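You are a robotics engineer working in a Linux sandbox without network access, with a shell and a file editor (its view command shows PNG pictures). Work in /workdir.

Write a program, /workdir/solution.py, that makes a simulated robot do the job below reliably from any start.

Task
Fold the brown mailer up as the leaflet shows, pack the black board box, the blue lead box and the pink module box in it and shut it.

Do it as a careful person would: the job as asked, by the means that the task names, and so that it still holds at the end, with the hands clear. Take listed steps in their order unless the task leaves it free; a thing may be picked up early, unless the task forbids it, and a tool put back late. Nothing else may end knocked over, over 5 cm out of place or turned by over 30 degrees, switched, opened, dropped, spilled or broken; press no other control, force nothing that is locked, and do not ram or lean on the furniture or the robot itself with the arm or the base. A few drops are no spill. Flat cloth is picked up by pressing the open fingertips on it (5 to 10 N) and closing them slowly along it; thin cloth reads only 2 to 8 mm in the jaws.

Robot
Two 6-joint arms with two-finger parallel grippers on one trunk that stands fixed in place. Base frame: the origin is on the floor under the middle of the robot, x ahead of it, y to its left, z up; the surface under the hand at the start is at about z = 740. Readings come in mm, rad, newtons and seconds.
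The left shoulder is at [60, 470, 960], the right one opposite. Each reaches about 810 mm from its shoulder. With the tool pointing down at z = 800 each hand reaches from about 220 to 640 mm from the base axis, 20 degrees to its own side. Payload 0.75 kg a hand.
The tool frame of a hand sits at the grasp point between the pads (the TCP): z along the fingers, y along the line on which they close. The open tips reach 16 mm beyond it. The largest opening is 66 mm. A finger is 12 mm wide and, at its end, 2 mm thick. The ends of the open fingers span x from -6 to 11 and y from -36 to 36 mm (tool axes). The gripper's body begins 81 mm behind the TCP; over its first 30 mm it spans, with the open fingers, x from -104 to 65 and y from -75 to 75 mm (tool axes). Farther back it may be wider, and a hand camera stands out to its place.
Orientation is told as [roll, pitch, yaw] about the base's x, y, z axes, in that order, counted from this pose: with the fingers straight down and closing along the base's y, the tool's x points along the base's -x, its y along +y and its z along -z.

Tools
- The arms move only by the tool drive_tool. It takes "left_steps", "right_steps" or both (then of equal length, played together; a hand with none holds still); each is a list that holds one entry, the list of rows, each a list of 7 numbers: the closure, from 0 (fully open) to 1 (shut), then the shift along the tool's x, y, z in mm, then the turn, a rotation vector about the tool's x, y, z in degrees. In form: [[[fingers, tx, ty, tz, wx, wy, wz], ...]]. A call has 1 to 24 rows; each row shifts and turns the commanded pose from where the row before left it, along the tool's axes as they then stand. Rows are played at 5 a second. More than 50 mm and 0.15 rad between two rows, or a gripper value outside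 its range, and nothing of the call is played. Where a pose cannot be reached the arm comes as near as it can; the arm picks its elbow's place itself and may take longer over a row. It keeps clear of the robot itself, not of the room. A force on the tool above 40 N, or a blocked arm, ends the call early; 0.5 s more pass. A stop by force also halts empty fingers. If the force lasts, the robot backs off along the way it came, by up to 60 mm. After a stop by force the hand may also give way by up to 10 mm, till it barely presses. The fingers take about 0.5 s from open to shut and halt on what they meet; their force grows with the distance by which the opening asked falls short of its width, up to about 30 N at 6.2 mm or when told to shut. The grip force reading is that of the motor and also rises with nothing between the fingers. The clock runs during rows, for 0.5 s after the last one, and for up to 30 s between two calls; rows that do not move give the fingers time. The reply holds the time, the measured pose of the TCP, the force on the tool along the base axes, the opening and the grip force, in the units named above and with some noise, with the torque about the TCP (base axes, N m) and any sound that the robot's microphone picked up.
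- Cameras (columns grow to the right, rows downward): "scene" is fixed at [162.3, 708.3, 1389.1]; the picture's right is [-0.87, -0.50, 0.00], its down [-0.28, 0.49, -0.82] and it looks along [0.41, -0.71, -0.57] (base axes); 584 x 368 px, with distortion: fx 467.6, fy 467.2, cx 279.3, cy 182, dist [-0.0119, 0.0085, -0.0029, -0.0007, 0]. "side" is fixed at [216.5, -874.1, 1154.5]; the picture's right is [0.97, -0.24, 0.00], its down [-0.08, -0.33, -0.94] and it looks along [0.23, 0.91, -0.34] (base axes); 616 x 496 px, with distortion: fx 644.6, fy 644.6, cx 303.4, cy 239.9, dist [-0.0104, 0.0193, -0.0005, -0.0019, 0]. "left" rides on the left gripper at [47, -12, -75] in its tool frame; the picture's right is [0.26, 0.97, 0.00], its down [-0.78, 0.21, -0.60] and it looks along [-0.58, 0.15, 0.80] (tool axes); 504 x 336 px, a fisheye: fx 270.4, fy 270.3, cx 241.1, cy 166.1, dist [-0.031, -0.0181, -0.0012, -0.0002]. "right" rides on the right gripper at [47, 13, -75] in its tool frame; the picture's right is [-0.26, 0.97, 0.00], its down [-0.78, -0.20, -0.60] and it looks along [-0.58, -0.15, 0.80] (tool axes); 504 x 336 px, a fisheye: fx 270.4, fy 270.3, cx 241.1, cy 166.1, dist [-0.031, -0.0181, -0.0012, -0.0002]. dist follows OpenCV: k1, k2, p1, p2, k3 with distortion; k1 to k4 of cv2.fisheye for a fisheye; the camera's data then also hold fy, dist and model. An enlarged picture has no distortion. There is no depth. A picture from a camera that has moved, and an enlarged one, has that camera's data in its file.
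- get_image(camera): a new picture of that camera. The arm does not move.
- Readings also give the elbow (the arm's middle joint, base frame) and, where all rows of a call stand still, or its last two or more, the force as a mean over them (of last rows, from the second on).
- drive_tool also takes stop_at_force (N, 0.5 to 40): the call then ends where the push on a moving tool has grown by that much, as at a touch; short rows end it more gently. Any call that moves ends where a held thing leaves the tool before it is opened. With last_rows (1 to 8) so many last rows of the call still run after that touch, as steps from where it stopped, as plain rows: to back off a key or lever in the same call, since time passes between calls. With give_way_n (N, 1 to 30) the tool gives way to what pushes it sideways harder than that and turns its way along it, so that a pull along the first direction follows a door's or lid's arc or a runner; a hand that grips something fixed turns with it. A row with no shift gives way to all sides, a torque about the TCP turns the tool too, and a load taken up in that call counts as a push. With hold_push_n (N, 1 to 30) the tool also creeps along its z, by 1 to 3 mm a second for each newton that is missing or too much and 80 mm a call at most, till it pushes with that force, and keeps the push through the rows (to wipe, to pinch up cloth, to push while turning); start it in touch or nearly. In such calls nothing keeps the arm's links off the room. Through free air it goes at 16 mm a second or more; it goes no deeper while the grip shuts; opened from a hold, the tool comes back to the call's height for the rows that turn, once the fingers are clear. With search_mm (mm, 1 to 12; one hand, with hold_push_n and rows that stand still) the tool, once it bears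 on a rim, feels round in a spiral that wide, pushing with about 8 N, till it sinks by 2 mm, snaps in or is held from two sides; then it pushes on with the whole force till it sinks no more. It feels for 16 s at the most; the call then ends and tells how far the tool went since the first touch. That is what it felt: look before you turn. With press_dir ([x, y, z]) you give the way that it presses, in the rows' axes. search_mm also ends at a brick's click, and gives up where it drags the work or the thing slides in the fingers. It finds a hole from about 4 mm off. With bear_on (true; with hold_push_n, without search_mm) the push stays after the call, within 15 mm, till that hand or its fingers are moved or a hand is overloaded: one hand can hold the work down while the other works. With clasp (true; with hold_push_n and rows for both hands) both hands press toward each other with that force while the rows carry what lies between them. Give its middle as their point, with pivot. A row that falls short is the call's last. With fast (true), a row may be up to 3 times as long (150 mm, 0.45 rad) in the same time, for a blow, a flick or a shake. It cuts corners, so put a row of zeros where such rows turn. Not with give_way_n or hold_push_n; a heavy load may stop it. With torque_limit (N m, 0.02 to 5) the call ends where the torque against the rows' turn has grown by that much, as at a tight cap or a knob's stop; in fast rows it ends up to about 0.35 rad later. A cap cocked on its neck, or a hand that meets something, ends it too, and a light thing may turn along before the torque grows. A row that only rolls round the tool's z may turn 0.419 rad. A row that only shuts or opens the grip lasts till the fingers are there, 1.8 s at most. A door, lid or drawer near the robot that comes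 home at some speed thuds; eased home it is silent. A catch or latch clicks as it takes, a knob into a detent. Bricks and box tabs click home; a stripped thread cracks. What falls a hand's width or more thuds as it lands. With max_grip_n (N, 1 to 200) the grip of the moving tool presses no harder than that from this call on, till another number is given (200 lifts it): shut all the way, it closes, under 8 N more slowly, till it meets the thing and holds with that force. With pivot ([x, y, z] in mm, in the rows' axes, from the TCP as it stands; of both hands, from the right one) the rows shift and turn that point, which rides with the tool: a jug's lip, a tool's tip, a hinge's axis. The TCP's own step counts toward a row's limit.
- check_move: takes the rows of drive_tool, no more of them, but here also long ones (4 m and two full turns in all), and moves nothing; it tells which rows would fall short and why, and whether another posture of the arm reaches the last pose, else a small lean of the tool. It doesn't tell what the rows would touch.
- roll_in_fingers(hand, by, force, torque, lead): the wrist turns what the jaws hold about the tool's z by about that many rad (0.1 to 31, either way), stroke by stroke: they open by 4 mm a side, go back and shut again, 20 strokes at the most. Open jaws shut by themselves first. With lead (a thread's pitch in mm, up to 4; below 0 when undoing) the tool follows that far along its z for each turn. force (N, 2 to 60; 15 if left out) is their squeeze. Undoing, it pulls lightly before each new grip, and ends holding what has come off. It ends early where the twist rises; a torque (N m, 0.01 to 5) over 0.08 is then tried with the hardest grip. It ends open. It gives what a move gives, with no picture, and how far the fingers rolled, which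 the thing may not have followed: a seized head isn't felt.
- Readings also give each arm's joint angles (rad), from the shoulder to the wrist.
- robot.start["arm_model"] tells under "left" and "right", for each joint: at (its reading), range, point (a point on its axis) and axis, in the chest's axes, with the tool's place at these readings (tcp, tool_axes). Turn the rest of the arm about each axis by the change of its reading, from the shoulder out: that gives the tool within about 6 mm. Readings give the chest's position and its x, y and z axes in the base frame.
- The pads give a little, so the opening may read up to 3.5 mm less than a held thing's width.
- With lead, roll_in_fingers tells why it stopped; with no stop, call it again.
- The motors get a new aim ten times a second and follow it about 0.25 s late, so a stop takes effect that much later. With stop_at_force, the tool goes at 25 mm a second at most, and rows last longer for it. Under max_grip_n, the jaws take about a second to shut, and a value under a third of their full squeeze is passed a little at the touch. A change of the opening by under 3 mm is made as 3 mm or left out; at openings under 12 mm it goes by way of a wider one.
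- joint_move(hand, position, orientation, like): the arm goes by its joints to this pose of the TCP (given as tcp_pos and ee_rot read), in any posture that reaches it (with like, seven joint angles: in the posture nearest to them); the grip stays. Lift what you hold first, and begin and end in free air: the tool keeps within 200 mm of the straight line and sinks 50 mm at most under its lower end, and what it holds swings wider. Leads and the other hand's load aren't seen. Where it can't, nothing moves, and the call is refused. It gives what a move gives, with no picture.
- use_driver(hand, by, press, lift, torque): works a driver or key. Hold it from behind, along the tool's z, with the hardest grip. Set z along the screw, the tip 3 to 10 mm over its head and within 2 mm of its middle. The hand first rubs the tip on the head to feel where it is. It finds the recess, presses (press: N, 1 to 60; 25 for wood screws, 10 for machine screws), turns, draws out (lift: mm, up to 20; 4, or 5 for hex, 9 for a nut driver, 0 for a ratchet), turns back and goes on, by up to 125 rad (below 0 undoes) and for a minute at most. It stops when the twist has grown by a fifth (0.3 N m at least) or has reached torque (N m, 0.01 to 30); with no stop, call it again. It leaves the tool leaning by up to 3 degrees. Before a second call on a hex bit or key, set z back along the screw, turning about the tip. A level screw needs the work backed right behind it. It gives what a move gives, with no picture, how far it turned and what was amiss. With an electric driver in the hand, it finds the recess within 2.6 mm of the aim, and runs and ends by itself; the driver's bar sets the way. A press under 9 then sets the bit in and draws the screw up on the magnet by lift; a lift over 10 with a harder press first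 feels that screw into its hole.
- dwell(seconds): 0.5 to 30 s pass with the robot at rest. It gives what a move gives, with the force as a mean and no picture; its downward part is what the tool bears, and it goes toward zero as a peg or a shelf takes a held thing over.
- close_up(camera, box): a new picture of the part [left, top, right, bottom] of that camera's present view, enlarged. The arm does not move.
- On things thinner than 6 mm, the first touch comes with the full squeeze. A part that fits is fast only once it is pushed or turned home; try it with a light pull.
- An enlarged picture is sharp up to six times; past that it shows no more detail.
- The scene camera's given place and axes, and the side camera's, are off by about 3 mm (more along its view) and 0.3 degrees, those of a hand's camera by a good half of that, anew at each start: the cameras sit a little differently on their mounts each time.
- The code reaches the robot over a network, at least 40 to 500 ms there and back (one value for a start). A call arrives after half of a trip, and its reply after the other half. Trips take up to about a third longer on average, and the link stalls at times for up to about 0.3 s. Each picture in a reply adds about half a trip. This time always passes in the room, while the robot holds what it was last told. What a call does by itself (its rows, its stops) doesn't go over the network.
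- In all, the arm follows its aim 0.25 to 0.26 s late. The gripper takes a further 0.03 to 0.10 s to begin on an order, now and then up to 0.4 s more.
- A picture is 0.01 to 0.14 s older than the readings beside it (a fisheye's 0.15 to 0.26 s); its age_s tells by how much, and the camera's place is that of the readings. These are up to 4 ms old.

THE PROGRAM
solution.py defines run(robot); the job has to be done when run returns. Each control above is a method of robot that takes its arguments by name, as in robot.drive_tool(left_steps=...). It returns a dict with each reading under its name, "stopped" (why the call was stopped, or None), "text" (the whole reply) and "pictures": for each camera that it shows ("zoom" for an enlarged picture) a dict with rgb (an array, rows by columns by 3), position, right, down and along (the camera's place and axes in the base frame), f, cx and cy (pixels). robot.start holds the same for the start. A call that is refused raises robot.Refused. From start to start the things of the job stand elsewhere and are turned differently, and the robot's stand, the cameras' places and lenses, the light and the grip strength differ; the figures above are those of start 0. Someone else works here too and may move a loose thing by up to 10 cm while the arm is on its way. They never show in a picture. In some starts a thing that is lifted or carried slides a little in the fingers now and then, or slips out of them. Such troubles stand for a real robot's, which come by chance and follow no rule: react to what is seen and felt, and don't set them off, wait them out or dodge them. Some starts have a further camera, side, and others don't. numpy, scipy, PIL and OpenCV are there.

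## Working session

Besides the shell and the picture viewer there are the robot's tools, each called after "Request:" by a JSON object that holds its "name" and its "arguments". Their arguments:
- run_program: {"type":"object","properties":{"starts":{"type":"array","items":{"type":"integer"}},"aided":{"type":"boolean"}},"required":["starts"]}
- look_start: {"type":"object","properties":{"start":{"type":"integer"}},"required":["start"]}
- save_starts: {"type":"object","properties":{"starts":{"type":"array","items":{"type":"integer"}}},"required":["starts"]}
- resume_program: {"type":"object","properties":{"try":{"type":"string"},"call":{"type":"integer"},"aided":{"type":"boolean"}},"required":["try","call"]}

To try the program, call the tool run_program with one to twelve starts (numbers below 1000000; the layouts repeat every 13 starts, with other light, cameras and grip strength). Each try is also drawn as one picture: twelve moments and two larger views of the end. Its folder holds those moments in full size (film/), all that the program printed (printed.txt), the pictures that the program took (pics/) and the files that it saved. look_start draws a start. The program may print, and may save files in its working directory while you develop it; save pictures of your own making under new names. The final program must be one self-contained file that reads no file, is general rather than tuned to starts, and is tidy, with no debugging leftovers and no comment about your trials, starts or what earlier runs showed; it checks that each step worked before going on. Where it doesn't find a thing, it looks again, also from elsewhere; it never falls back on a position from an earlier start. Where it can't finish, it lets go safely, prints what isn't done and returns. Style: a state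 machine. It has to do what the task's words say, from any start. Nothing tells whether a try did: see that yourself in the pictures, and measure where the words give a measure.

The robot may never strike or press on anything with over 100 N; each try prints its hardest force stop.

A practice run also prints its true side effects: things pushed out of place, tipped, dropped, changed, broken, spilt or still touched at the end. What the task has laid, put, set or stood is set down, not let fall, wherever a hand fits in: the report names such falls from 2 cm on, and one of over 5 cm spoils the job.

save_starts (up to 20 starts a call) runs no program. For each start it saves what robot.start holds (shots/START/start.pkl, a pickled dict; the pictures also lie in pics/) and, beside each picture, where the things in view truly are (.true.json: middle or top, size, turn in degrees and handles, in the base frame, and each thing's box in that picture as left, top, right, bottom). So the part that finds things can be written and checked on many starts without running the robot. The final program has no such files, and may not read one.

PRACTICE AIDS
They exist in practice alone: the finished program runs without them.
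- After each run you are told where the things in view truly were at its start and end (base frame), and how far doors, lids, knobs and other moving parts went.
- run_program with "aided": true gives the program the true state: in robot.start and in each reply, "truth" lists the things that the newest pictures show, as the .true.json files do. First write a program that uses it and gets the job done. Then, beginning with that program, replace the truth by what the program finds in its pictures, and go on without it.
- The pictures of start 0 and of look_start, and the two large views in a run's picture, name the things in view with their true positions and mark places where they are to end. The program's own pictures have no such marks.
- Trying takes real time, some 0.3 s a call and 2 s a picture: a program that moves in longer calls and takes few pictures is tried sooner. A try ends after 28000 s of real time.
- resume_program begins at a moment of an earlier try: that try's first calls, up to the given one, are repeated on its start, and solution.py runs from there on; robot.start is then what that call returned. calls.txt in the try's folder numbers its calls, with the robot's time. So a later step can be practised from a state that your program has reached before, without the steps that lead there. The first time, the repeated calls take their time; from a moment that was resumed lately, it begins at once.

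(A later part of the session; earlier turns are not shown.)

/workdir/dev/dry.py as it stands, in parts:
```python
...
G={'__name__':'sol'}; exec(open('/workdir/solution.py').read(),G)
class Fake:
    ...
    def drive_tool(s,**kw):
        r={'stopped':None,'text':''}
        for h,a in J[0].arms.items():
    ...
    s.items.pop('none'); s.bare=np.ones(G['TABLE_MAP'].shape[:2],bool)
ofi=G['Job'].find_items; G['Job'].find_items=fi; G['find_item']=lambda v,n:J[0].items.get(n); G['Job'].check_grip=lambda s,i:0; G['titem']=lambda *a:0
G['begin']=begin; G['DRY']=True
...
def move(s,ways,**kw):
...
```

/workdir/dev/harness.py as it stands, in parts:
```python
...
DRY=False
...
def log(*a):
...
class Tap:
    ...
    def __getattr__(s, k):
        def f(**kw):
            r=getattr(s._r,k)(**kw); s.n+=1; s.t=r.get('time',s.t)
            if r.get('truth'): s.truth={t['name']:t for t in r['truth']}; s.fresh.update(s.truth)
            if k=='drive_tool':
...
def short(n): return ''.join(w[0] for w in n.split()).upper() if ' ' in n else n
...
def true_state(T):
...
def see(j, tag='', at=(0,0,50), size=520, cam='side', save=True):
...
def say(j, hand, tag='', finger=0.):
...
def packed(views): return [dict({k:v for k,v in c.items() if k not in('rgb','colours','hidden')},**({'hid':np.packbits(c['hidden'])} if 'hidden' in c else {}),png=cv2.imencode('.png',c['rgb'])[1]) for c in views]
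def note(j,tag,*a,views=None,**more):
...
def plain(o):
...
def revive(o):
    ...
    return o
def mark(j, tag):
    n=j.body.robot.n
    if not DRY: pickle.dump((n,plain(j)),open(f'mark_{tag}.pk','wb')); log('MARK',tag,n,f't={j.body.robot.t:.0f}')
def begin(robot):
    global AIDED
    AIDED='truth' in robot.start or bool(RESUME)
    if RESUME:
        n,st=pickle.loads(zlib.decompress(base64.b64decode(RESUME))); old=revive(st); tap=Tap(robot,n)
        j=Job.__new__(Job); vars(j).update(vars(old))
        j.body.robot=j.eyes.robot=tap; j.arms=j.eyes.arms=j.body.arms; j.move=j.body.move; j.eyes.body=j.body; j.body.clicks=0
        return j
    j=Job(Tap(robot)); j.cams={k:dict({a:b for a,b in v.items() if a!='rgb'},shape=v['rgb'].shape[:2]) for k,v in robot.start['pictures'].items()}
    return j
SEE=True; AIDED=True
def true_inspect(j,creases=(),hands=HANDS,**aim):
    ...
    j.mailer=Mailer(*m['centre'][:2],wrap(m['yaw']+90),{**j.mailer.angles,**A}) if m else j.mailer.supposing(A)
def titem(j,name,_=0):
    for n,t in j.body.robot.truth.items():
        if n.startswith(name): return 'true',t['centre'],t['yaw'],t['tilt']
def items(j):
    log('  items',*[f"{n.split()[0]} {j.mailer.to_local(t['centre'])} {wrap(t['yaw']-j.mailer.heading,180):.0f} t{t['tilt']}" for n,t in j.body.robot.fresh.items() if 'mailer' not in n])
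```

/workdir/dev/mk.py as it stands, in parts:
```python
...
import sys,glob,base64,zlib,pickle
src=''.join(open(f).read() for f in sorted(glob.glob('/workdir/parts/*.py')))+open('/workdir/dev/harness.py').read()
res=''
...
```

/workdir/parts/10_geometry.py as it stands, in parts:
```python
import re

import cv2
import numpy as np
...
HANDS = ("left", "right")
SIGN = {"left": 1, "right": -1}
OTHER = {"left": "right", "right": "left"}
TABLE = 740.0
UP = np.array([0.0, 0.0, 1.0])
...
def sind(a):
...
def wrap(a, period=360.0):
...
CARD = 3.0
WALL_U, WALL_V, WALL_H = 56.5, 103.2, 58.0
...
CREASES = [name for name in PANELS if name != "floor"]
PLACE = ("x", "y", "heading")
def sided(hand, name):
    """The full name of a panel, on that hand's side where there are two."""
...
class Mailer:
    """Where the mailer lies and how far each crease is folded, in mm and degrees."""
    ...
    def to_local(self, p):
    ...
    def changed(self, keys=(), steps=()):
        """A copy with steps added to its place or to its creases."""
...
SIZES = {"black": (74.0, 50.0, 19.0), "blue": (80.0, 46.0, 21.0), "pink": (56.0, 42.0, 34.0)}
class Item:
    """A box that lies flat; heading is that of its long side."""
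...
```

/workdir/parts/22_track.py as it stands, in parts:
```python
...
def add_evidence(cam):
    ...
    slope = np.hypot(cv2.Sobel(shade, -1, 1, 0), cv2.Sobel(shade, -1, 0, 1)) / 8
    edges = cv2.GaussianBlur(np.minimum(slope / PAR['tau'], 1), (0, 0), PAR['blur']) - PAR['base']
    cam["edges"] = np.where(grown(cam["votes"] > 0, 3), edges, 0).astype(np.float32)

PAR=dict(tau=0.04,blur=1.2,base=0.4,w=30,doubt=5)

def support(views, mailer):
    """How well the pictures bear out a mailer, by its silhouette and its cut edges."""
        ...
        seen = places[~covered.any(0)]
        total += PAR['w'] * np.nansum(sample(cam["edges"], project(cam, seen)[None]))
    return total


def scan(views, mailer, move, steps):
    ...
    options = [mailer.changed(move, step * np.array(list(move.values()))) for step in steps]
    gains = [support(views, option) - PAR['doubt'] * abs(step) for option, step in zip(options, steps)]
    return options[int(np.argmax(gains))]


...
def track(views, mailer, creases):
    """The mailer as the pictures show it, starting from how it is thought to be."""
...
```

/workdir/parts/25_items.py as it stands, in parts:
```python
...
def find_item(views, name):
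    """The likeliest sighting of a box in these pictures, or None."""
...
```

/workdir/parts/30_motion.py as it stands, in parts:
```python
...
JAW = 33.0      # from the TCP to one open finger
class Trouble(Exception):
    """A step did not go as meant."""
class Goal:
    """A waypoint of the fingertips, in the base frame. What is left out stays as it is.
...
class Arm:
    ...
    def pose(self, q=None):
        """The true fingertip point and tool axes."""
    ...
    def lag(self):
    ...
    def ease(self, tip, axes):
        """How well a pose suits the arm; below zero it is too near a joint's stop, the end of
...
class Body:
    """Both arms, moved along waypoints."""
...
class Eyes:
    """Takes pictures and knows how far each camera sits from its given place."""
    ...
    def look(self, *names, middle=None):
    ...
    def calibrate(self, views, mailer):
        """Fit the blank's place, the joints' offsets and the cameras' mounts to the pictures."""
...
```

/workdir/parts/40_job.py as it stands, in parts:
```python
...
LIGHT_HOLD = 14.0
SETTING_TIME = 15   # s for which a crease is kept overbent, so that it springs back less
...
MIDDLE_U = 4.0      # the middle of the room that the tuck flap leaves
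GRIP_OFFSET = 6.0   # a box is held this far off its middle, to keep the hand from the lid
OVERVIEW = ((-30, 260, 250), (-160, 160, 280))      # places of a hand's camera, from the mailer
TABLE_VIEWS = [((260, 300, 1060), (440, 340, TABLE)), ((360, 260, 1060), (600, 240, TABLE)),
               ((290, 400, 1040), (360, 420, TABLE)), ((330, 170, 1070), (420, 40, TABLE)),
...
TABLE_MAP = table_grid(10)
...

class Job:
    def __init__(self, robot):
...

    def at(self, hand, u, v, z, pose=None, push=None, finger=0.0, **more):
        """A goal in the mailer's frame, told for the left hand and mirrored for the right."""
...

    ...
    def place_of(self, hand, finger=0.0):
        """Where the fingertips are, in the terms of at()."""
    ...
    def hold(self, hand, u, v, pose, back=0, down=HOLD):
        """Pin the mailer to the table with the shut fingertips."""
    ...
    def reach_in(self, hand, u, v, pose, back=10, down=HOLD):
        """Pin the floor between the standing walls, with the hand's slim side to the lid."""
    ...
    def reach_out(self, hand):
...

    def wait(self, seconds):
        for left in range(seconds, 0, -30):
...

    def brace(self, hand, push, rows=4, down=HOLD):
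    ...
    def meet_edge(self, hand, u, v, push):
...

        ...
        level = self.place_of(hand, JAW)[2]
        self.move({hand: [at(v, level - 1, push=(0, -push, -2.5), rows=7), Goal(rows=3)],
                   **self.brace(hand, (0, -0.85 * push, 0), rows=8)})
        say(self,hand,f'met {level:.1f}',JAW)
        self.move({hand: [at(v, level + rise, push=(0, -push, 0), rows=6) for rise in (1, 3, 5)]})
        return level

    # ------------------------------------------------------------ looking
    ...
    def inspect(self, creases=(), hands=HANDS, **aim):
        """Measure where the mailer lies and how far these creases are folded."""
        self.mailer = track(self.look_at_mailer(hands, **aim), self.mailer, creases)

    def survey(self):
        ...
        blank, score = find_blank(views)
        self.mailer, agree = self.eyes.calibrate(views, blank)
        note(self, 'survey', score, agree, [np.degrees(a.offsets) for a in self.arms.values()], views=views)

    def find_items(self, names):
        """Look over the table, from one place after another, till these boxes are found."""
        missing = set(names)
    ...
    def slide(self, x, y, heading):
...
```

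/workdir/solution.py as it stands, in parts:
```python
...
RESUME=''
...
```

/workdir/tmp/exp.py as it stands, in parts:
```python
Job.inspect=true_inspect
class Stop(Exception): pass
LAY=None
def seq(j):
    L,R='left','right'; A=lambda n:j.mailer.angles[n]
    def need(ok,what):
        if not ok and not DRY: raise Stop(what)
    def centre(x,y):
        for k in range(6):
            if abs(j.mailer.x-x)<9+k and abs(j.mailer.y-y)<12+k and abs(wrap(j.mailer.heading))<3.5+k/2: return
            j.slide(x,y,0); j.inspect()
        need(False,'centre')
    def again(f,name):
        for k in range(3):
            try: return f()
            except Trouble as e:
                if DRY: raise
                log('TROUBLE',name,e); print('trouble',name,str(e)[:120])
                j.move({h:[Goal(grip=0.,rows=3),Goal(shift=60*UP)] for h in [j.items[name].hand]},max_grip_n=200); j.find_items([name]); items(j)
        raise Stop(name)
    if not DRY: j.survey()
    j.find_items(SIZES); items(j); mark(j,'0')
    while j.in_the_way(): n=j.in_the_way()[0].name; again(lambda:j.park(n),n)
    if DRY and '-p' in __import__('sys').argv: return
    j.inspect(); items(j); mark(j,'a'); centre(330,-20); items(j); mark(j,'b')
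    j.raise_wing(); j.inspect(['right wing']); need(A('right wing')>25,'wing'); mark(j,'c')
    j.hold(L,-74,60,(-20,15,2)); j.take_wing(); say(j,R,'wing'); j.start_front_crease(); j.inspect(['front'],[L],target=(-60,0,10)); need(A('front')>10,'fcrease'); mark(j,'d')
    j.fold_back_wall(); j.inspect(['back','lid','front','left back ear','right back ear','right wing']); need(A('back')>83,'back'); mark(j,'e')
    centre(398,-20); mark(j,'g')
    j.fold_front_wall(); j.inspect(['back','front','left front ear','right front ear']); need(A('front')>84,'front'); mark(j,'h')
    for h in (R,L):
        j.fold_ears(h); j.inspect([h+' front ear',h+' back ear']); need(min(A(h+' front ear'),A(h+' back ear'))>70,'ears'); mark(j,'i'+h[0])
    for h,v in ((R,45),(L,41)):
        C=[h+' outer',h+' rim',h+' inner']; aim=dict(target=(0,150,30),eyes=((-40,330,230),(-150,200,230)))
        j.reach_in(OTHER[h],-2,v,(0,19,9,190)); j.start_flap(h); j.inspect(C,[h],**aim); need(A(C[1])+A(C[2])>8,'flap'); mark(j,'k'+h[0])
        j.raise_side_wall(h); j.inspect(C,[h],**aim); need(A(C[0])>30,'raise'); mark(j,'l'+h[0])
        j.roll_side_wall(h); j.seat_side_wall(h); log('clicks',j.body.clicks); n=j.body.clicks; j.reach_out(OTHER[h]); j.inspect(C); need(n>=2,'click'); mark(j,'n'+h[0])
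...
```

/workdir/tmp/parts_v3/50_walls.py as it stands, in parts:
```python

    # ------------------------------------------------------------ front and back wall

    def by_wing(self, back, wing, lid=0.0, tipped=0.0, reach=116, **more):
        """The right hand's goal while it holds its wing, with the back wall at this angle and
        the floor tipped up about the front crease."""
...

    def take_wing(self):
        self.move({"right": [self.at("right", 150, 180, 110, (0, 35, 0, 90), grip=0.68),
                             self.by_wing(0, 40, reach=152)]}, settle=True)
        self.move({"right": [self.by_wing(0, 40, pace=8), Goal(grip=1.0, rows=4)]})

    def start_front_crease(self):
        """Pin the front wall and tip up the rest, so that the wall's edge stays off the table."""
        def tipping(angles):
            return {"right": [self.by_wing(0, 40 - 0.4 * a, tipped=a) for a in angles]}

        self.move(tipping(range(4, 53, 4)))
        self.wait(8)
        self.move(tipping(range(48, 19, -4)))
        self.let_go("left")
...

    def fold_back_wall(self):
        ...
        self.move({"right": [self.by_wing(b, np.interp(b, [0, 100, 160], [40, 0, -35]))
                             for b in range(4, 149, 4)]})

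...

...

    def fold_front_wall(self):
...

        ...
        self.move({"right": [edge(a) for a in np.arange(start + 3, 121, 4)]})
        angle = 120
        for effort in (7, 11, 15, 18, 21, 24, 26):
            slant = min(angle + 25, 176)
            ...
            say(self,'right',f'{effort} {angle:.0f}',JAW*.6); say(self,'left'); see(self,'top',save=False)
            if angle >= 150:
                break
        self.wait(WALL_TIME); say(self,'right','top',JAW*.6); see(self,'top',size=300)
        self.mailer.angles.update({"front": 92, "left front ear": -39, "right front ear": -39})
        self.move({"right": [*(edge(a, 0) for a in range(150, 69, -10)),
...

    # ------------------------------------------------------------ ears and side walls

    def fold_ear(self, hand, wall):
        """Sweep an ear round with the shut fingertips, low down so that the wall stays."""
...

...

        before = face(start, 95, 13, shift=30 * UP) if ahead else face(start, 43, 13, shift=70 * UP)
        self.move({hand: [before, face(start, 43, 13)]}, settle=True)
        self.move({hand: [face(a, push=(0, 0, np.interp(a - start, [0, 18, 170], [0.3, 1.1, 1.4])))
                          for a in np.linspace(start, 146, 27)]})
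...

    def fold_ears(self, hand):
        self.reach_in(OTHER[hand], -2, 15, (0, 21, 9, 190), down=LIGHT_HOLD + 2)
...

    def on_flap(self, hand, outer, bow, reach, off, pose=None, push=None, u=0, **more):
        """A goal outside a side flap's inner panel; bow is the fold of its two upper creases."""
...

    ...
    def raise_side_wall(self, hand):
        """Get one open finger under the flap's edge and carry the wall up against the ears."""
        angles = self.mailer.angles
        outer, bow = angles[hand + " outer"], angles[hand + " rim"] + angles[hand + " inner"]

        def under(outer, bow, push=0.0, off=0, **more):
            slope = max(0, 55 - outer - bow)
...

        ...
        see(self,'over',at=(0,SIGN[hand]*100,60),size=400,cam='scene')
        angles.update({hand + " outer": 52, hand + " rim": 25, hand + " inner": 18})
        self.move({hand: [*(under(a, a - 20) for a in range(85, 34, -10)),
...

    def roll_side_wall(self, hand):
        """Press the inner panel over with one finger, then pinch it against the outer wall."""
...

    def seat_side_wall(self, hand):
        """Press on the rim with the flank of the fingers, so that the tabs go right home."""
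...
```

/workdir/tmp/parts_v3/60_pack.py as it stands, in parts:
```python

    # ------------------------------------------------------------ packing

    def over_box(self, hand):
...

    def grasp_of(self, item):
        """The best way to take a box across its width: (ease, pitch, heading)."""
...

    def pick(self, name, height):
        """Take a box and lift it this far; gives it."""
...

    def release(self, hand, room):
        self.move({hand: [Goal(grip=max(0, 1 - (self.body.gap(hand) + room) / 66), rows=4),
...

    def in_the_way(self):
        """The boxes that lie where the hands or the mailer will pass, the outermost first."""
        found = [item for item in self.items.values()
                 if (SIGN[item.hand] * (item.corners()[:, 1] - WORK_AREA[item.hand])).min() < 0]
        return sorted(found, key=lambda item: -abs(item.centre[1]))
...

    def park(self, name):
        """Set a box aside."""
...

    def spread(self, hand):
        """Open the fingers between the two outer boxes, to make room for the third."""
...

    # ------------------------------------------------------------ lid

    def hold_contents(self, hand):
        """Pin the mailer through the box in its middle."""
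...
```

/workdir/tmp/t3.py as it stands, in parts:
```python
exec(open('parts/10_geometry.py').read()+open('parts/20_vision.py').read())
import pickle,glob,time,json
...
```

```bash
cd /workdir; python3 - <<'E'
import sys; sys.path.insert(0,'dev'); from ed import *
rep('parts/22_track.py',("PAR['tau']","0.06"),("PAR['blur']","1"),("PAR['base']","0.33"),("PAR['w']","40"),("PAR['doubt']","5"),("\nPAR=dict(tau=0.04,blur=1.2,base=0.4,w=30,doubt=5)\n","\n"))
J='parts/40_job.py'
sub(J,'class Job:','    def at(self','''class Workplace:
    """What is known of the things on the table, and the moves and looks that all steps share."""

    def __init__(self, robot):
        self.body = Body(robot)
        self.arms, self.move = self.body.arms, self.body.move
        self.eyes = Eyes(robot, self.body)
        self.mailer, self.items, self.held = None, dict.fromkeys(SIZES), None
        self.bare = np.zeros(TABLE_MAP.shape[:2], bool)

    def angle(self, hand, *creases):
        return sum(self.mailer.angles[sided(hand, name)] for name in creases)

''')
rep(J,('''        self.move({hand: [at(v, level - 1, push=(0, -push, -2.5), rows=7), Goal(rows=3)],
                   **self.brace(hand, (0, -0.85 * push, 0), rows=8)})
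        say(self,hand,f'met {level:.1f}',JAW)
''','''        self.move({hand: [at(v, level - 1, push=(0, -push, -2.5), rows=7), Goal(rows=3)],
                   **self.brace(hand, (0, -0.85 * push, 0), rows=8)})
        say(self,hand,f'met {level:.1f}',JAW)
        felt = np.clip(self.place_of(hand, JAW)[1] - v - 3, -8, 6)
        self.mailer = self.mailer.changed(PLACE, SIGN[hand] * felt * self.mailer.axes[:2, 1])
'''),('''        self.move({hand: [at(v, level + rise, push=(0, -push, 0), rows=6) for rise in (1, 3, 5)]})
''','''        self.move({hand: [at(v, level - 1, rows=3),
                          *(at(v, level + rise, push=(0, -push, 0), rows=6) for rise in (1, 3, 5))]})
'''),('''        self.mailer = track(self.look_at_mailer(hands, **aim), self.mailer, creases)
''','''        views = self.look_at_mailer(hands, **aim)
        before(self,views,creases)
        self.mailer = track(views, self.mailer, creases)
        after(self,creases)
'''),('''        self.mailer, agree = self.eyes.calibrate(views, blank)
''','''        mailer, agree = self.eyes.calibrate(views, blank)
        if score < 0.55 or agree < 800:
            raise Trouble("the flat mailer is not to be seen")
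        self.mailer = mailer
'''),('''    def wait(self''','''    def withdraw(self, hand):
        """Take a hand back from whatever it touches. It keeps a box that it holds."""
        arm, gap = self.arms[hand], self.body.gap(hand)
        carrying = self.held is not None and self.held.hand == hand
        grip = None if carrying or gap < 1 else max(0.0, 1 - (gap + 14) / 66)
        self.move({hand: [Goal(force=np.zeros(3), rows=3), Goal(grip=grip, rows=3)]},
                  **({} if carrying else {"max_grip_n": 200}))
        tip, axes = arm.pose(arm.aim)
        if not carrying and self.mailer and np.linalg.norm(tip - self.mailer.origin) < 320:
            with suppress(Trouble):
                self.move({hand: [Goal(shift=8 * UP, pace=4), Goal(shift=-60 * axes[:, 2], pace=15)]})
        self.move({hand: [Goal(shift=max(0, TABLE + 130 - arm.pose()[0][2]) * UP, pace=20)]})
        if self.mailer and self.mailer.angles["back"] > 30:
            self.move({hand: [self.aside(hand)]})

    def aside(self, hand):
        """A place beside the box from which the way to all others is free."""
        return self.at(hand, -50, 230, 130)

    def wait(self'''))
rep('parts/10_geometry.py',('import re\n','import re\nfrom contextlib import suppress\n'))
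W='parts/50_walls.py'
rep(W,('''
    # ------------------------------------------------------------ front and back wall

''','''

class Folding(Workplace):
    """The steps that make a tray of the blank."""

'''),('''    # ------------------------------------------------------------ ears and side walls

''',''))
sub(W,'    def take_wing','    def start_front','''    def take_wing(self):
        back, wing = self.angle("right", "back"), self.angle("right", "wing")
        lid = self.angle("right", "lid") if back > 15 else 0
        u, v, z, lean = (np.interp(back, [0, 80], ends)
                         for ends in ((150, 60), (180, 240), (110, 170), (35, 50)))
        self.move({"right": [self.at("right", u, v, z, (0, lean, 0, 90), grip=0.68),
                             self.by_wing(back, wing, lid, reach=152 + back / 4)]}, settle=True)
        self.move({"right": [self.by_wing(back, wing, lid, pace=8), Goal(grip=1.0, rows=4)]})
        say(self,'right','wing')
        if self.body.gap("right") < 0.8:
            raise Trouble("the wing is not in the fingers")

''')
rep(W,('''                             for b in range(4, 149, 4)]})''','''                             for b in np.arange(self.angle("right", "back") + 4, 149, 4)]})'''),
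('''        angle = 120
        for effort in (7, 11, 15, 18, 21, 24, 26):''','''        angle = 120
        for effort in (7, 11, 15, 18, 21, 23):'''),
('''            if angle >= 150:
                break
''',''),
('''"left front ear": -39, "right front ear": -39''','''"left front ear": -30, "right front ear": -30'''),
('''        before = face(start, 95, 13, shift=30 * UP) if ahead else face(start, 43, 13, shift=70 * UP)
        self.move({hand: [before, face(start, 43, 13)]}, settle=True)
''','''        if start > 20:
            before = self.at(hand, 10 if ahead else -10, 195, 50, (0, 50, 8, -70))
        else:
            before = face(start, 95, 13, shift=30 * UP) if ahead else face(start, 43, 13, shift=70 * UP)
        self.move({hand: [before, face(start, 43, 13)]}, settle=True)
'''))
sub(W,'    def fold_ears','    def on_flap','')
sub(W,'    def roll_side_wall','    def seat_side_wall','''    def astride(self, hand, z, grip, lean, **more):
        """A goal with one finger on each side of a standing side wall."""
        return self.at(hand, -10, WALL_V + 2.5, z, (0, lean, 9, 184),
                       finger=-max(JAW * (1 - grip), 6), grip=grip, **more)

    def roll_side_wall(self, hand):
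        """Press the inner panel over and down with one finger; the other ends outside the wall."""
        outer, bow = self.angle(hand, "outer"), self.angle(hand, "rim", "inner")

        def face(outer, bow, push=0.0, off=0, **more):
            return self.on_flap(hand, outer, bow, 42, 2 + off,
                                (0, np.interp(bow, [60, 110], [22, 12]), 9, 190), (0, 0, push),
                                -10, finger=JAW, grip=0.0, **more)

        self.move({hand: [self.at(hand, -50, 220, 140, (0, 15, 10, 190), grip=0.0)]})
        if outer + bow > 225:
            self.move({hand: [self.astride(hand, 90, 0.0, 8)]}, settle=True)
        else:
            self.move({hand: [face(outer, bow, off=18, shift=max(0, outer + bow - 120) * UP),
                              face(outer, bow, off=18)]}, settle=True)
            last = max(bow, 100)
            self.move({hand: [*(face(a, min(last, bow + 0.3 * (a - outer)), 1)
                                for a in np.linspace(outer, 91, 12)),
                              *(face(91, b, 2) for b in np.linspace(min(last, bow + 18), last, 10))]})
        self.move({hand: [self.astride(hand, z, grip, lean, push=(0, 0, -2), rows=2) for z, grip, lean in
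                          ((42, 0.1, 11), (36, 0.2, 9), (28, 0.22, 7), (22, 0.25, 5), (18, 0.3, 3))]})
        self.wait(SETTING_TIME)
        see(self,'down',cam='scene')

    def lock_side_wall(self, hand):
        """Pinch the inner panel against the outer wall and draw it down till its tabs click."""
        clicks = self.body.clicks
        for _ in range(4):
            self.move({hand: [self.astride(hand, 23, grip, 0, push=(0, 0, 0))
                              for grip in np.linspace(0.36, 1, 10)]}, max_grip_n=200)
            say(self,hand,'pinch'); see(self,'pinch',cam='scene')
            self.move({hand: [Goal(rows=3), self.astride(hand, 10, 1, 0, push=(0, 0, -11), rows=12),
                              Goal(rows=3)]}, max_grip_n=8)
            say(self,hand,'slid'); see(self,'slid',save=False,cam='scene')
            self.move({hand: [Goal(force=np.zeros(3), rows=2), Goal(grip=0.6, rows=3),
                              self.astride(hand, 23, 0.6, 0, pace=8)]}, max_grip_n=200)
            if self.body.clicks >= clicks + 2:
                break
        self.mailer.angles.update({hand + " outer": 90, hand + " rim": 90, hand + " inner": 90})
        self.move({hand: [Goal(shift=60 * UP, pace=15), self.at(hand, -60, 210, 130, (0, 15, 10, 190))]})

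''')
rep(W,('''        angles = self.mailer.angles
        outer, bow = angles[hand + " outer"], angles[hand + " rim"] + angles[hand + " inner"]

        def under''','''        outer, bow = self.angle(hand, "outer"), self.angle(hand, "rim", "inner")

        def under'''),('        angles.update({hand + " outer": 52','        self.mailer.angles.update({hand + " outer": 52'))
P='parts/60_pack.py'
sub(P,'\n    # ------------------------------------------------------------ packing','    def grasp_of','''

class Packing(Workplace):
    """The steps that move the three boxes."""

''')
rep(P,('''    # ------------------------------------------------------------ lid

''','''
class Closing(Workplace):
    """The steps that shut the lid."""

'''))
sub(P,'    def pick(self','    def release','''    def pick(self, name):
        """Take a box, unless it is held already, and lift it just off the table."""
        if self.held:
            return
        item = self.close_in(name)
        hand = item.hand
        self.move({hand: [self.at_item(item, item.size[2] + 6)]}, settle=True)
        self.lower(hand, [self.at_item(item, z, pace=6) for z in (item.size[2] - 8, item.grip_height)])
        self.move({hand: [Goal(grip=1.0, rows=7)]}, max_grip_n=18)
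        say(self,hand,'picked')
        self.held = item
        self.check_grip()
        self.move({hand: [Goal(shift=12 * UP, pace=6)]}, carrying=True)
        self.check_grip()

    def check_grip(self):
        item = self.held
        if abs(self.body.gap(item.hand) - item.size[1] + 1) > 4.5:
            self.items[item.name] = self.held = None
            raise Trouble(f"the {item.name} box is not in the fingers")

    def carry(self, height, *goals):
        """Lift the box that is held this far over the table, and take it along the goals."""
        hand = self.held.hand
        rise = TABLE + self.held.grip_height + height - self.arms[hand].pose()[0][2]
        self.move({hand: [Goal(shift=max(rise, 0) * UP), *goals]}, settle=True, carrying=True)
        self.check_grip()

    def set_down(self, goal, room):
        """Lower the box that is held till it stands, and open the fingers by this much."""
        hand = self.held.hand
        for z in (7, 3, -1):
            goal.shift, goal.pace = z * UP, 3
            self.move({hand: [goal, Goal(rows=1)]}, carrying=True)
            say(self,hand,'down')
            if self.arms[hand].lag()[2] > 3:
                break
        self.check_grip()
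        self.held = None
        self.move({hand: [Goal(grip=max(0, 1 - (self.body.gap(hand) + room) / 66), rows=4),
                          Goal(shift=30 * UP, pace=8), Goal(shift=55 * UP)]}, max_grip_n=200)

''')
sub(P,'    def release','    def in_the_way','')
sub(P,'    def park(self','    def spread','''    def park(self):
        """Set the box that is held aside."""
        item = self.held
        (x, y, _), free = self.parking_for(item)
        hand, pitch = item.hand, item.grasp[1]
        places = []
        for askew in range(-150, 181, 30):
            place = Item(item.name, x, y, self.bearing(hand, np.array([x, y, 0])) + askew, item.size)
            place.grasp = (0, pitch, place.heading)
            goal = self.at_item(place, 20)
            places.append((min(20, self.arms[hand].ease(goal.point, goal.axes))
                           - abs(wrap(place.heading - item.grasp[2])) / 20
                           - 15 * abs(sind(place.heading)), askew, place))
        place, height = max(places)[2], 16 if free else 46
        self.carry(height, self.at_item(place, item.grip_height + height, pace=20),
                   self.at_item(place, item.grip_height + 14))
        self.set_down(self.at_item(place, item.grip_height), 16)
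        self.items[item.name] = place

    def put(self, v):
        """Set the box that is held on the mailer's floor."""
        item = self.held
        hand, pitch = item.hand, item.grasp[1]

        def at(z, **more):
            return self.at(hand, MIDDLE_U - GRIP_OFFSET, SIGN[hand] * v, z + item.grip_height,
                           (0, 0, pitch, 180), **more)

        self.carry(80, self.at(hand, -30, 190, 80 + item.grip_height, (0, 0, pitch, 180)),
                   at(80), at(70, pace=8))
        self.lower(hand, [at(z, pace=8) for z in (52, 30, 15)], carrying=True)
        self.set_down(at(CARD), 8)

''')
rep(P,('''        found = [item for item in self.items.values()
                 if (SIGN''','''        found = [item for item in self.items.values()
                 if (SIGN'''))
open('parts/70_states.py','w').write('''

# ---------------------------------------------------------------- the state machine

class Job(Folding, Packing, Closing):
    """Each state does one step and looks at what came of it. The next state is the first
    step that, by what was seen, is not yet done; after trouble it is "recover"."""

    TRIES = {"survey": 3, "search": 12, "centre": 10, "side_wall": 5, "recover": 30}

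    def __init__(self, robot):
        super().__init__(robot)
        self.tries, self.watched = {}, []
        self.clicked, self.packed = dict.fromkeys(HANDS, 0), []

    def work(self, state=("survey",)):
        """Go from state to state; gives the state at which it gave up, or None."""
        while state:
            mark(self,state)
            self.tries[state] = self.tried(*state) + 1
            if self.tries[state] > self.TRIES.get(state[0], 4):
                return state
            try:
                getattr(self, "do_" + state[0])(*state[1:])
                state = self.next_state()
            except (Trouble, self.body.robot.Refused) as trouble:
                print("trouble:", trouble)
                oops(self,trouble)
                state = ("recover",)

    def tried(self, *state):
        return self.tries.get(state, 0)

    def next_state(self):
        if self.mailer is None:
            return ("survey",)
        if not all(self.items.values()):
            return ("search",)
        return self.next_fold() or self.next_box() or self.next_lid_step()

    def next_fold(self):
        open_sides = [hand for hand in ("right", "left") if not self.is_locked(hand)]
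        if self.packed or not open_sides:
            return None
        if self.in_the_way():
            return "clear", (self.held or self.in_the_way()[0]).name
        if max(self.angle(hand, "outer", "rim", "inner") for hand in HANDS) < 10:
            state = self.next_wall()
            if state:
                return state
        for hand in open_sides:
            if self.open_ears(hand) and self.angle(hand, "outer") < 20:
                return "ears", hand
        return "side_wall", open_sides[0]

    def next_wall(self):
        angles = self.mailer.angles
        if angles["back"] < 84 - 2 * self.tried("back_wall") and angles["front"] < 60:
            if not self.is_at(BACK_WALL_PLACE):
                return "centre", BACK_WALL_PLACE
            return ("handle",) if angles["back"] < 15 and angles["right wing"] < 25 else ("back_wall",)
        if not self.is_at(BOX_PLACE):
            return "centre", BOX_PLACE
        ears = max(self.angle(hand, "front ear") for hand in HANDS)
        if ears < 30 and angles["front"] < 93 - 2 * self.tried("front_wall"):
            return ("front_wall",)

    def next_box(self):
        for name in PACKING:
            if name not in self.packed:
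                return "pack", name

    def next_lid_step(self):
        if self.mailer.angles["lid"] < 45:
            for hand in ("right", "left"):
                if self.angle(hand, "wing") < 82 - self.tried("wing", hand):
                    return "wing", hand
        if self.mailer.angles["lid"] < 86:
            return ("lid",)

    def is_at(self, place):
        slack = self.tried("centre", place)
        miss = np.abs([self.mailer.x - place[0], self.mailer.y - place[1], wrap(self.mailer.heading)])
        return (miss < [9 + slack, 12 + slack, 3.5 + slack / 2]).all()

    def open_ears(self, hand):
        return [wall for wall in ("front", "back")
                if self.angle(hand, wall + " ear") < 80 - 3 * self.tried("ears", hand)]

    def is_locked(self, hand):
        return (self.angle(hand, "outer") > 84 and self.angle(hand, "rim", "inner") > 165
                and (self.clicked[hand] >= 2 or self.tried("side_wall", hand) > 2))

    def watch(self, *creases, hands=HANDS):
        """Name the creases that the step will change."""
        self.watched = [name for name in CREASES
                        if any(name == sided(hand, crease) for hand in hands for crease in creases)]

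    def do_recover(self):
        if self.held:
            with suppress(Trouble):
                self.check_grip()
        for hand in HANDS:
            self.withdraw(hand)
        if self.mailer:
            self.inspect(self.watched, [OTHER[self.held.hand]] if self.held else HANDS)

    def do_survey(self):
        self.survey()

    def do_search(self):
        self.find_items([name for name, item in self.items.items() if not item])

    def do_clear(self, name):
        self.watch()
        self.pick(name)
        self.park()
        if not self.in_the_way():
            self.inspect()

    def do_centre(self, place):
        self.watch()
        self.slide(*place, 0)
        self.inspect()

    def do_handle(self):
        self.watch("wing", hands=["right"])
        self.raise_wing()
        self.inspect(self.watched)

    def do_back_wall(self):
        self.watch("front", "back", "lid", "back ear", "wing")
        if self.mailer.angles["front"] < 12 and self.mailer.angles["back"] < 15:
            self.hold("left", -74, 60, (-20, 15, 2))
            self.take_wing()
            self.start_front_crease()
            self.inspect(["front"], ["left"], target=(-60, 0, 10))
            if self.mailer.angles["front"] < 12:
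                raise Trouble("the front wall has stayed flat")
        else:
            self.take_wing()
        self.fold_back_wall()
        self.inspect(self.watched)

    def do_front_wall(self):
        self.watch("front", "back", "front ear")
        self.fold_front_wall()
        self.inspect(self.watched)

    def do_ears(self, hand):
        self.watch("front", "back", "front ear", "back ear", hands=[hand])
        self.reach_in(OTHER[hand], -2, 15, (0, 21, 9, 190), down=LIGHT_HOLD + 2)
        self.move({hand: [self.at(hand, -60, 190, 110, (0, 30, 0, -30), grip=1.0)]})
        for wall in self.open_ears(hand):
            self.fold_ear(hand, wall)
        self.move({hand: [self.at(hand, -60, 210, 130, (0, 20))]})
        self.reach_out(OTHER[hand])
        self.inspect(self.watched)

    def do_side_wall(self, hand):
        self.watch("outer", "rim", "inner", hands=[hand])
        self.reach_in(OTHER[hand], -2, 45 if hand == "right" else 41, (0, 19, 9, 190))
        if self.angle(hand, "outer", "rim", "inner") < 12:
            self.start_flap(hand)
            self.inspect(self.watched, [hand], **FLAP_VIEWS)
            if self.angle(hand, "outer", "rim", "inner") < 10:
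                raise Trouble("the side flap has stayed flat")
        if self.angle(hand, "outer") < 30:
            self.raise_side_wall(hand)
            self.inspect(self.watched, [hand], **FLAP_VIEWS)
            if self.angle(hand, "outer") < 30:
                raise Trouble("the side wall has not come up")
        clicks = self.body.clicks
        self.roll_side_wall(hand)
        self.lock_side_wall(hand)
        self.seat_side_wall(hand)
        self.clicked[hand] += self.body.clicks - clicks
        self.reach_out(OTHER[hand])
        self.inspect([*self.watched, "front", "back"])

    def do_pack(self, name):
        self.watch()
        self.pick(name)
        hand = self.held.hand
        self.put(PACKING[name])
        inbox(self,hand,name)
        self.packed.append(name)
        if len(self.packed) == 2:
            self.spread(hand)
        self.move({hand: [self.aside(hand)]})
        self.inspect()

    def do_wing(self, hand):
        self.watch("lid", "wing", hands=[hand])
        self.hold_contents(OTHER[hand])
        self.fold_wing(hand)
        self.leave_contents(OTHER[hand])
        self.inspect(self.watched, **LID_VIEWS)

    def do_lid(self):
        self.watch("lid", "tuck")
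        self.hold_rim("left")
        if self.mailer.angles["tuck"] < 45:
            self.crease_tuck()
            self.inspect(self.watched, ["right"], **LID_VIEWS)
            if self.mailer.angles["tuck"] < 45:
                raise Trouble("the tuck flap has stayed straight")
        self.tuck_in()
        self.inspect(self.watched)

    def give_up(self, state):
        """Put back a box that is held, clear the hands and tell what is left to do."""
        if self.held:
            with suppress(Trouble, self.body.robot.Refused):
                item = self.held
                self.carry(80, *(self.at_item(item, item.grip_height + z) for z in (80, 14)))
                self.set_down(self.at_item(item, item.grip_height), 16)
        for hand in HANDS:
            with suppress(Trouble, self.body.robot.Refused):
                self.withdraw(hand)
        left_out = [name for name in PACKING if name not in self.packed]
        print(f"Not done: the step {' '.join(map(str, state))} failed. The mailer is not shut",
              f"and these boxes are not packed: {', '.join(left_out)}." if left_out else "yet.")


def run(robot):
    job = Job(robot)
    failed = job.work()
    if failed:
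        job.give_up(failed)
    else:
        print("The mailer is folded, packed and shut.")
''')
rep(J,('TABLE_VIEWS = ','''FLAP_VIEWS = {"target": (0, 150, 30), "eyes": ((-40, 330, 230), (-150, 200, 230))}
LID_VIEWS = {"target": (30, 0, 110), "eyes": ((-40, 250, 320), (-130, 170, 330))}
BACK_WALL_PLACE, BOX_PLACE = (330, -20), (398, -20)     # where the arms reach the work best
PACKING = {"black": -40, "blue": 42, "pink": 1.5}       # the order, and the places across the floor
TABLE_VIEWS = '''))
H='dev/harness.py'
sub(H,'def mark(j, tag)','def begin','''class Stop(Exception): pass
UNTIL=None
def mark(j, state):
    n=j.body.robot.n; tag='_'.join(str(s if isinstance(s,str) else s[0]) for s in state)+str(j.tried(*state)+1)
    if not DRY: pickle.dump((n,dict(job=plain(j),state=state)),open(f'mark_{tag}.pk','wb')); log('MARK',tag,n,f't={j.body.robot.t:.0f}')
    j.trail=getattr(j,'trail',[])+[tag]
    if UNTIL and tag.startswith(UNTIL): raise Stop(tag)
def oops(j,e):
    log('TROUBLE',e,[f.name for f in traceback.extract_tb(e.__traceback__)][1:])
    if DRY: raise e
def before(j,views,creases):
    tap=j.body.robot
    if DRY: return
    tap.seen=dict(tap.fresh); tap.fresh={}
    pickle.dump(dict(tag='LOOK',views=packed(views),white=j.eyes.white,truth=tap.seen,mailer=copy.deepcopy(vars(j.mailer)),creases=list(creases)),open(f'look{tap.n:04d}.pk','wb'))
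def after(j,creases):
    tap=j.body.robot; m=j.mailer
    if DRY: return
    t,A=true_state(tap.seen); e=''
    if t: e=f"err {m.x-t['centre'][0]:.1f} {m.y-t['centre'][1]:.1f} {wrap(m.heading-t['yaw']-90):.1f}"
    log('LOOK',tap.n,f'{m.x:.0f} {m.y:.0f} {m.heading:.1f}',e,*[f"{short(c)}={m.angles[c]:.0f}"+(f"({A[c]:.0f})" if c in A else '') for c in creases],'|',*[f"{short(n)}={a:.0f}" for n,a in sorted(A.items()) if abs(a)>2.5 and n not in creases and abs(a-m.angles[n])>3])
    if j.packed and t:
        tm=Mailer(*t['centre'][:2],t['yaw']+90); log('  items',*[f"{n.split()[0]} {tm.to_local(i['centre'])} {wrap(i['yaw']-tm.heading,180):.0f} t{i['tilt']}" for n,i in tap.seen.items() if n.split()[0] in j.packed])
def inbox(j,hand,name):
    if not DRY: vs=j.eyes.look(hand); note(j,'inbox',name,titem(j,name),views=vs); find_item(vs,name)
def run(robot):
    j=begin(robot); t=time.time(); j.trail=[]
    try:
        failed=j.work(STATE)
        if failed: j.give_up(failed)
        else: print('ALL DONE')
    except Stop: pass
    print(' '.join(t for t in j.trail if not t.endswith('1') and not t.startswith('centre')),'..',j.trail[-1]); log('real',time.time()-t)
STATE=('survey',)
''')
sub(H,'def begin','SEE=True','''def begin(robot):
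    global AIDED,STATE
    AIDED='truth' in robot.start or bool(RESUME)
    if RESUME:
        n,st=pickle.loads(zlib.decompress(base64.b64decode(RESUME))); j=revive(st['job']); STATE=st['state']; tap=Tap(robot,n)
        j.body.robot=j.eyes.robot=tap; j.arms=j.eyes.arms=j.body.arms; j.move=j.body.move; j.eyes.body=j.body
        return j
    j=Job(Tap(robot)); j.cams={k:dict({a:b for a,b in v.items() if a!='rgb'},shape=v['rgb'].shape[:2]) for k,v in robot.start['pictures'].items()}
    return j
''')
sub(H,'SEE=True','def titem','SEE=False; AIDED=True\n')
sub(H,'def items(j)',None,'')
rep(H,("if r.get('truth'): s.truth={t['name']:t for t in r['truth']}; s.fresh.update(s.truth)","if k=='drive_tool': s.fresh={}\n            if r.get('truth'): s.truth={t['name']:t for t in r['truth']}; s.fresh.update(s.truth)"),("            if k=='drive_tool': s.fresh={}\n","            if k=='dwell': s.fresh={}\n"))
D='dev/dry.py'
rep(D,("G['Job'].check_grip=lambda s,i:0","G['Job'].check_grip=lambda s:0; G['track']=lambda v,m,c:m; G['Job'].survey=lambda s:0; G['Eyes'].look=lambda *a,**k:[]"),("r={'stopped':None,'text':''}","r={'stopped':None,'text':'click click' if kw.get('max_grip_n')==8 else ''}"))
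E
echo "" | python3 dev/mk.py; python3 dev/dry.py -b -l 5 2>&1 | grep "plate\|FAIL\|ok\|lim\|DONE\|Not done\|\.\." | grep -v jump | cut -c1-250 | head -20
```

```text
do_back_wall:1808>hold:969 plate 11
do_back_wall:1808>hold:971 plate 11
start_front_crease:1202>let_go:975 plate 11
ALL DONE
 .. lid1
dry ok
```

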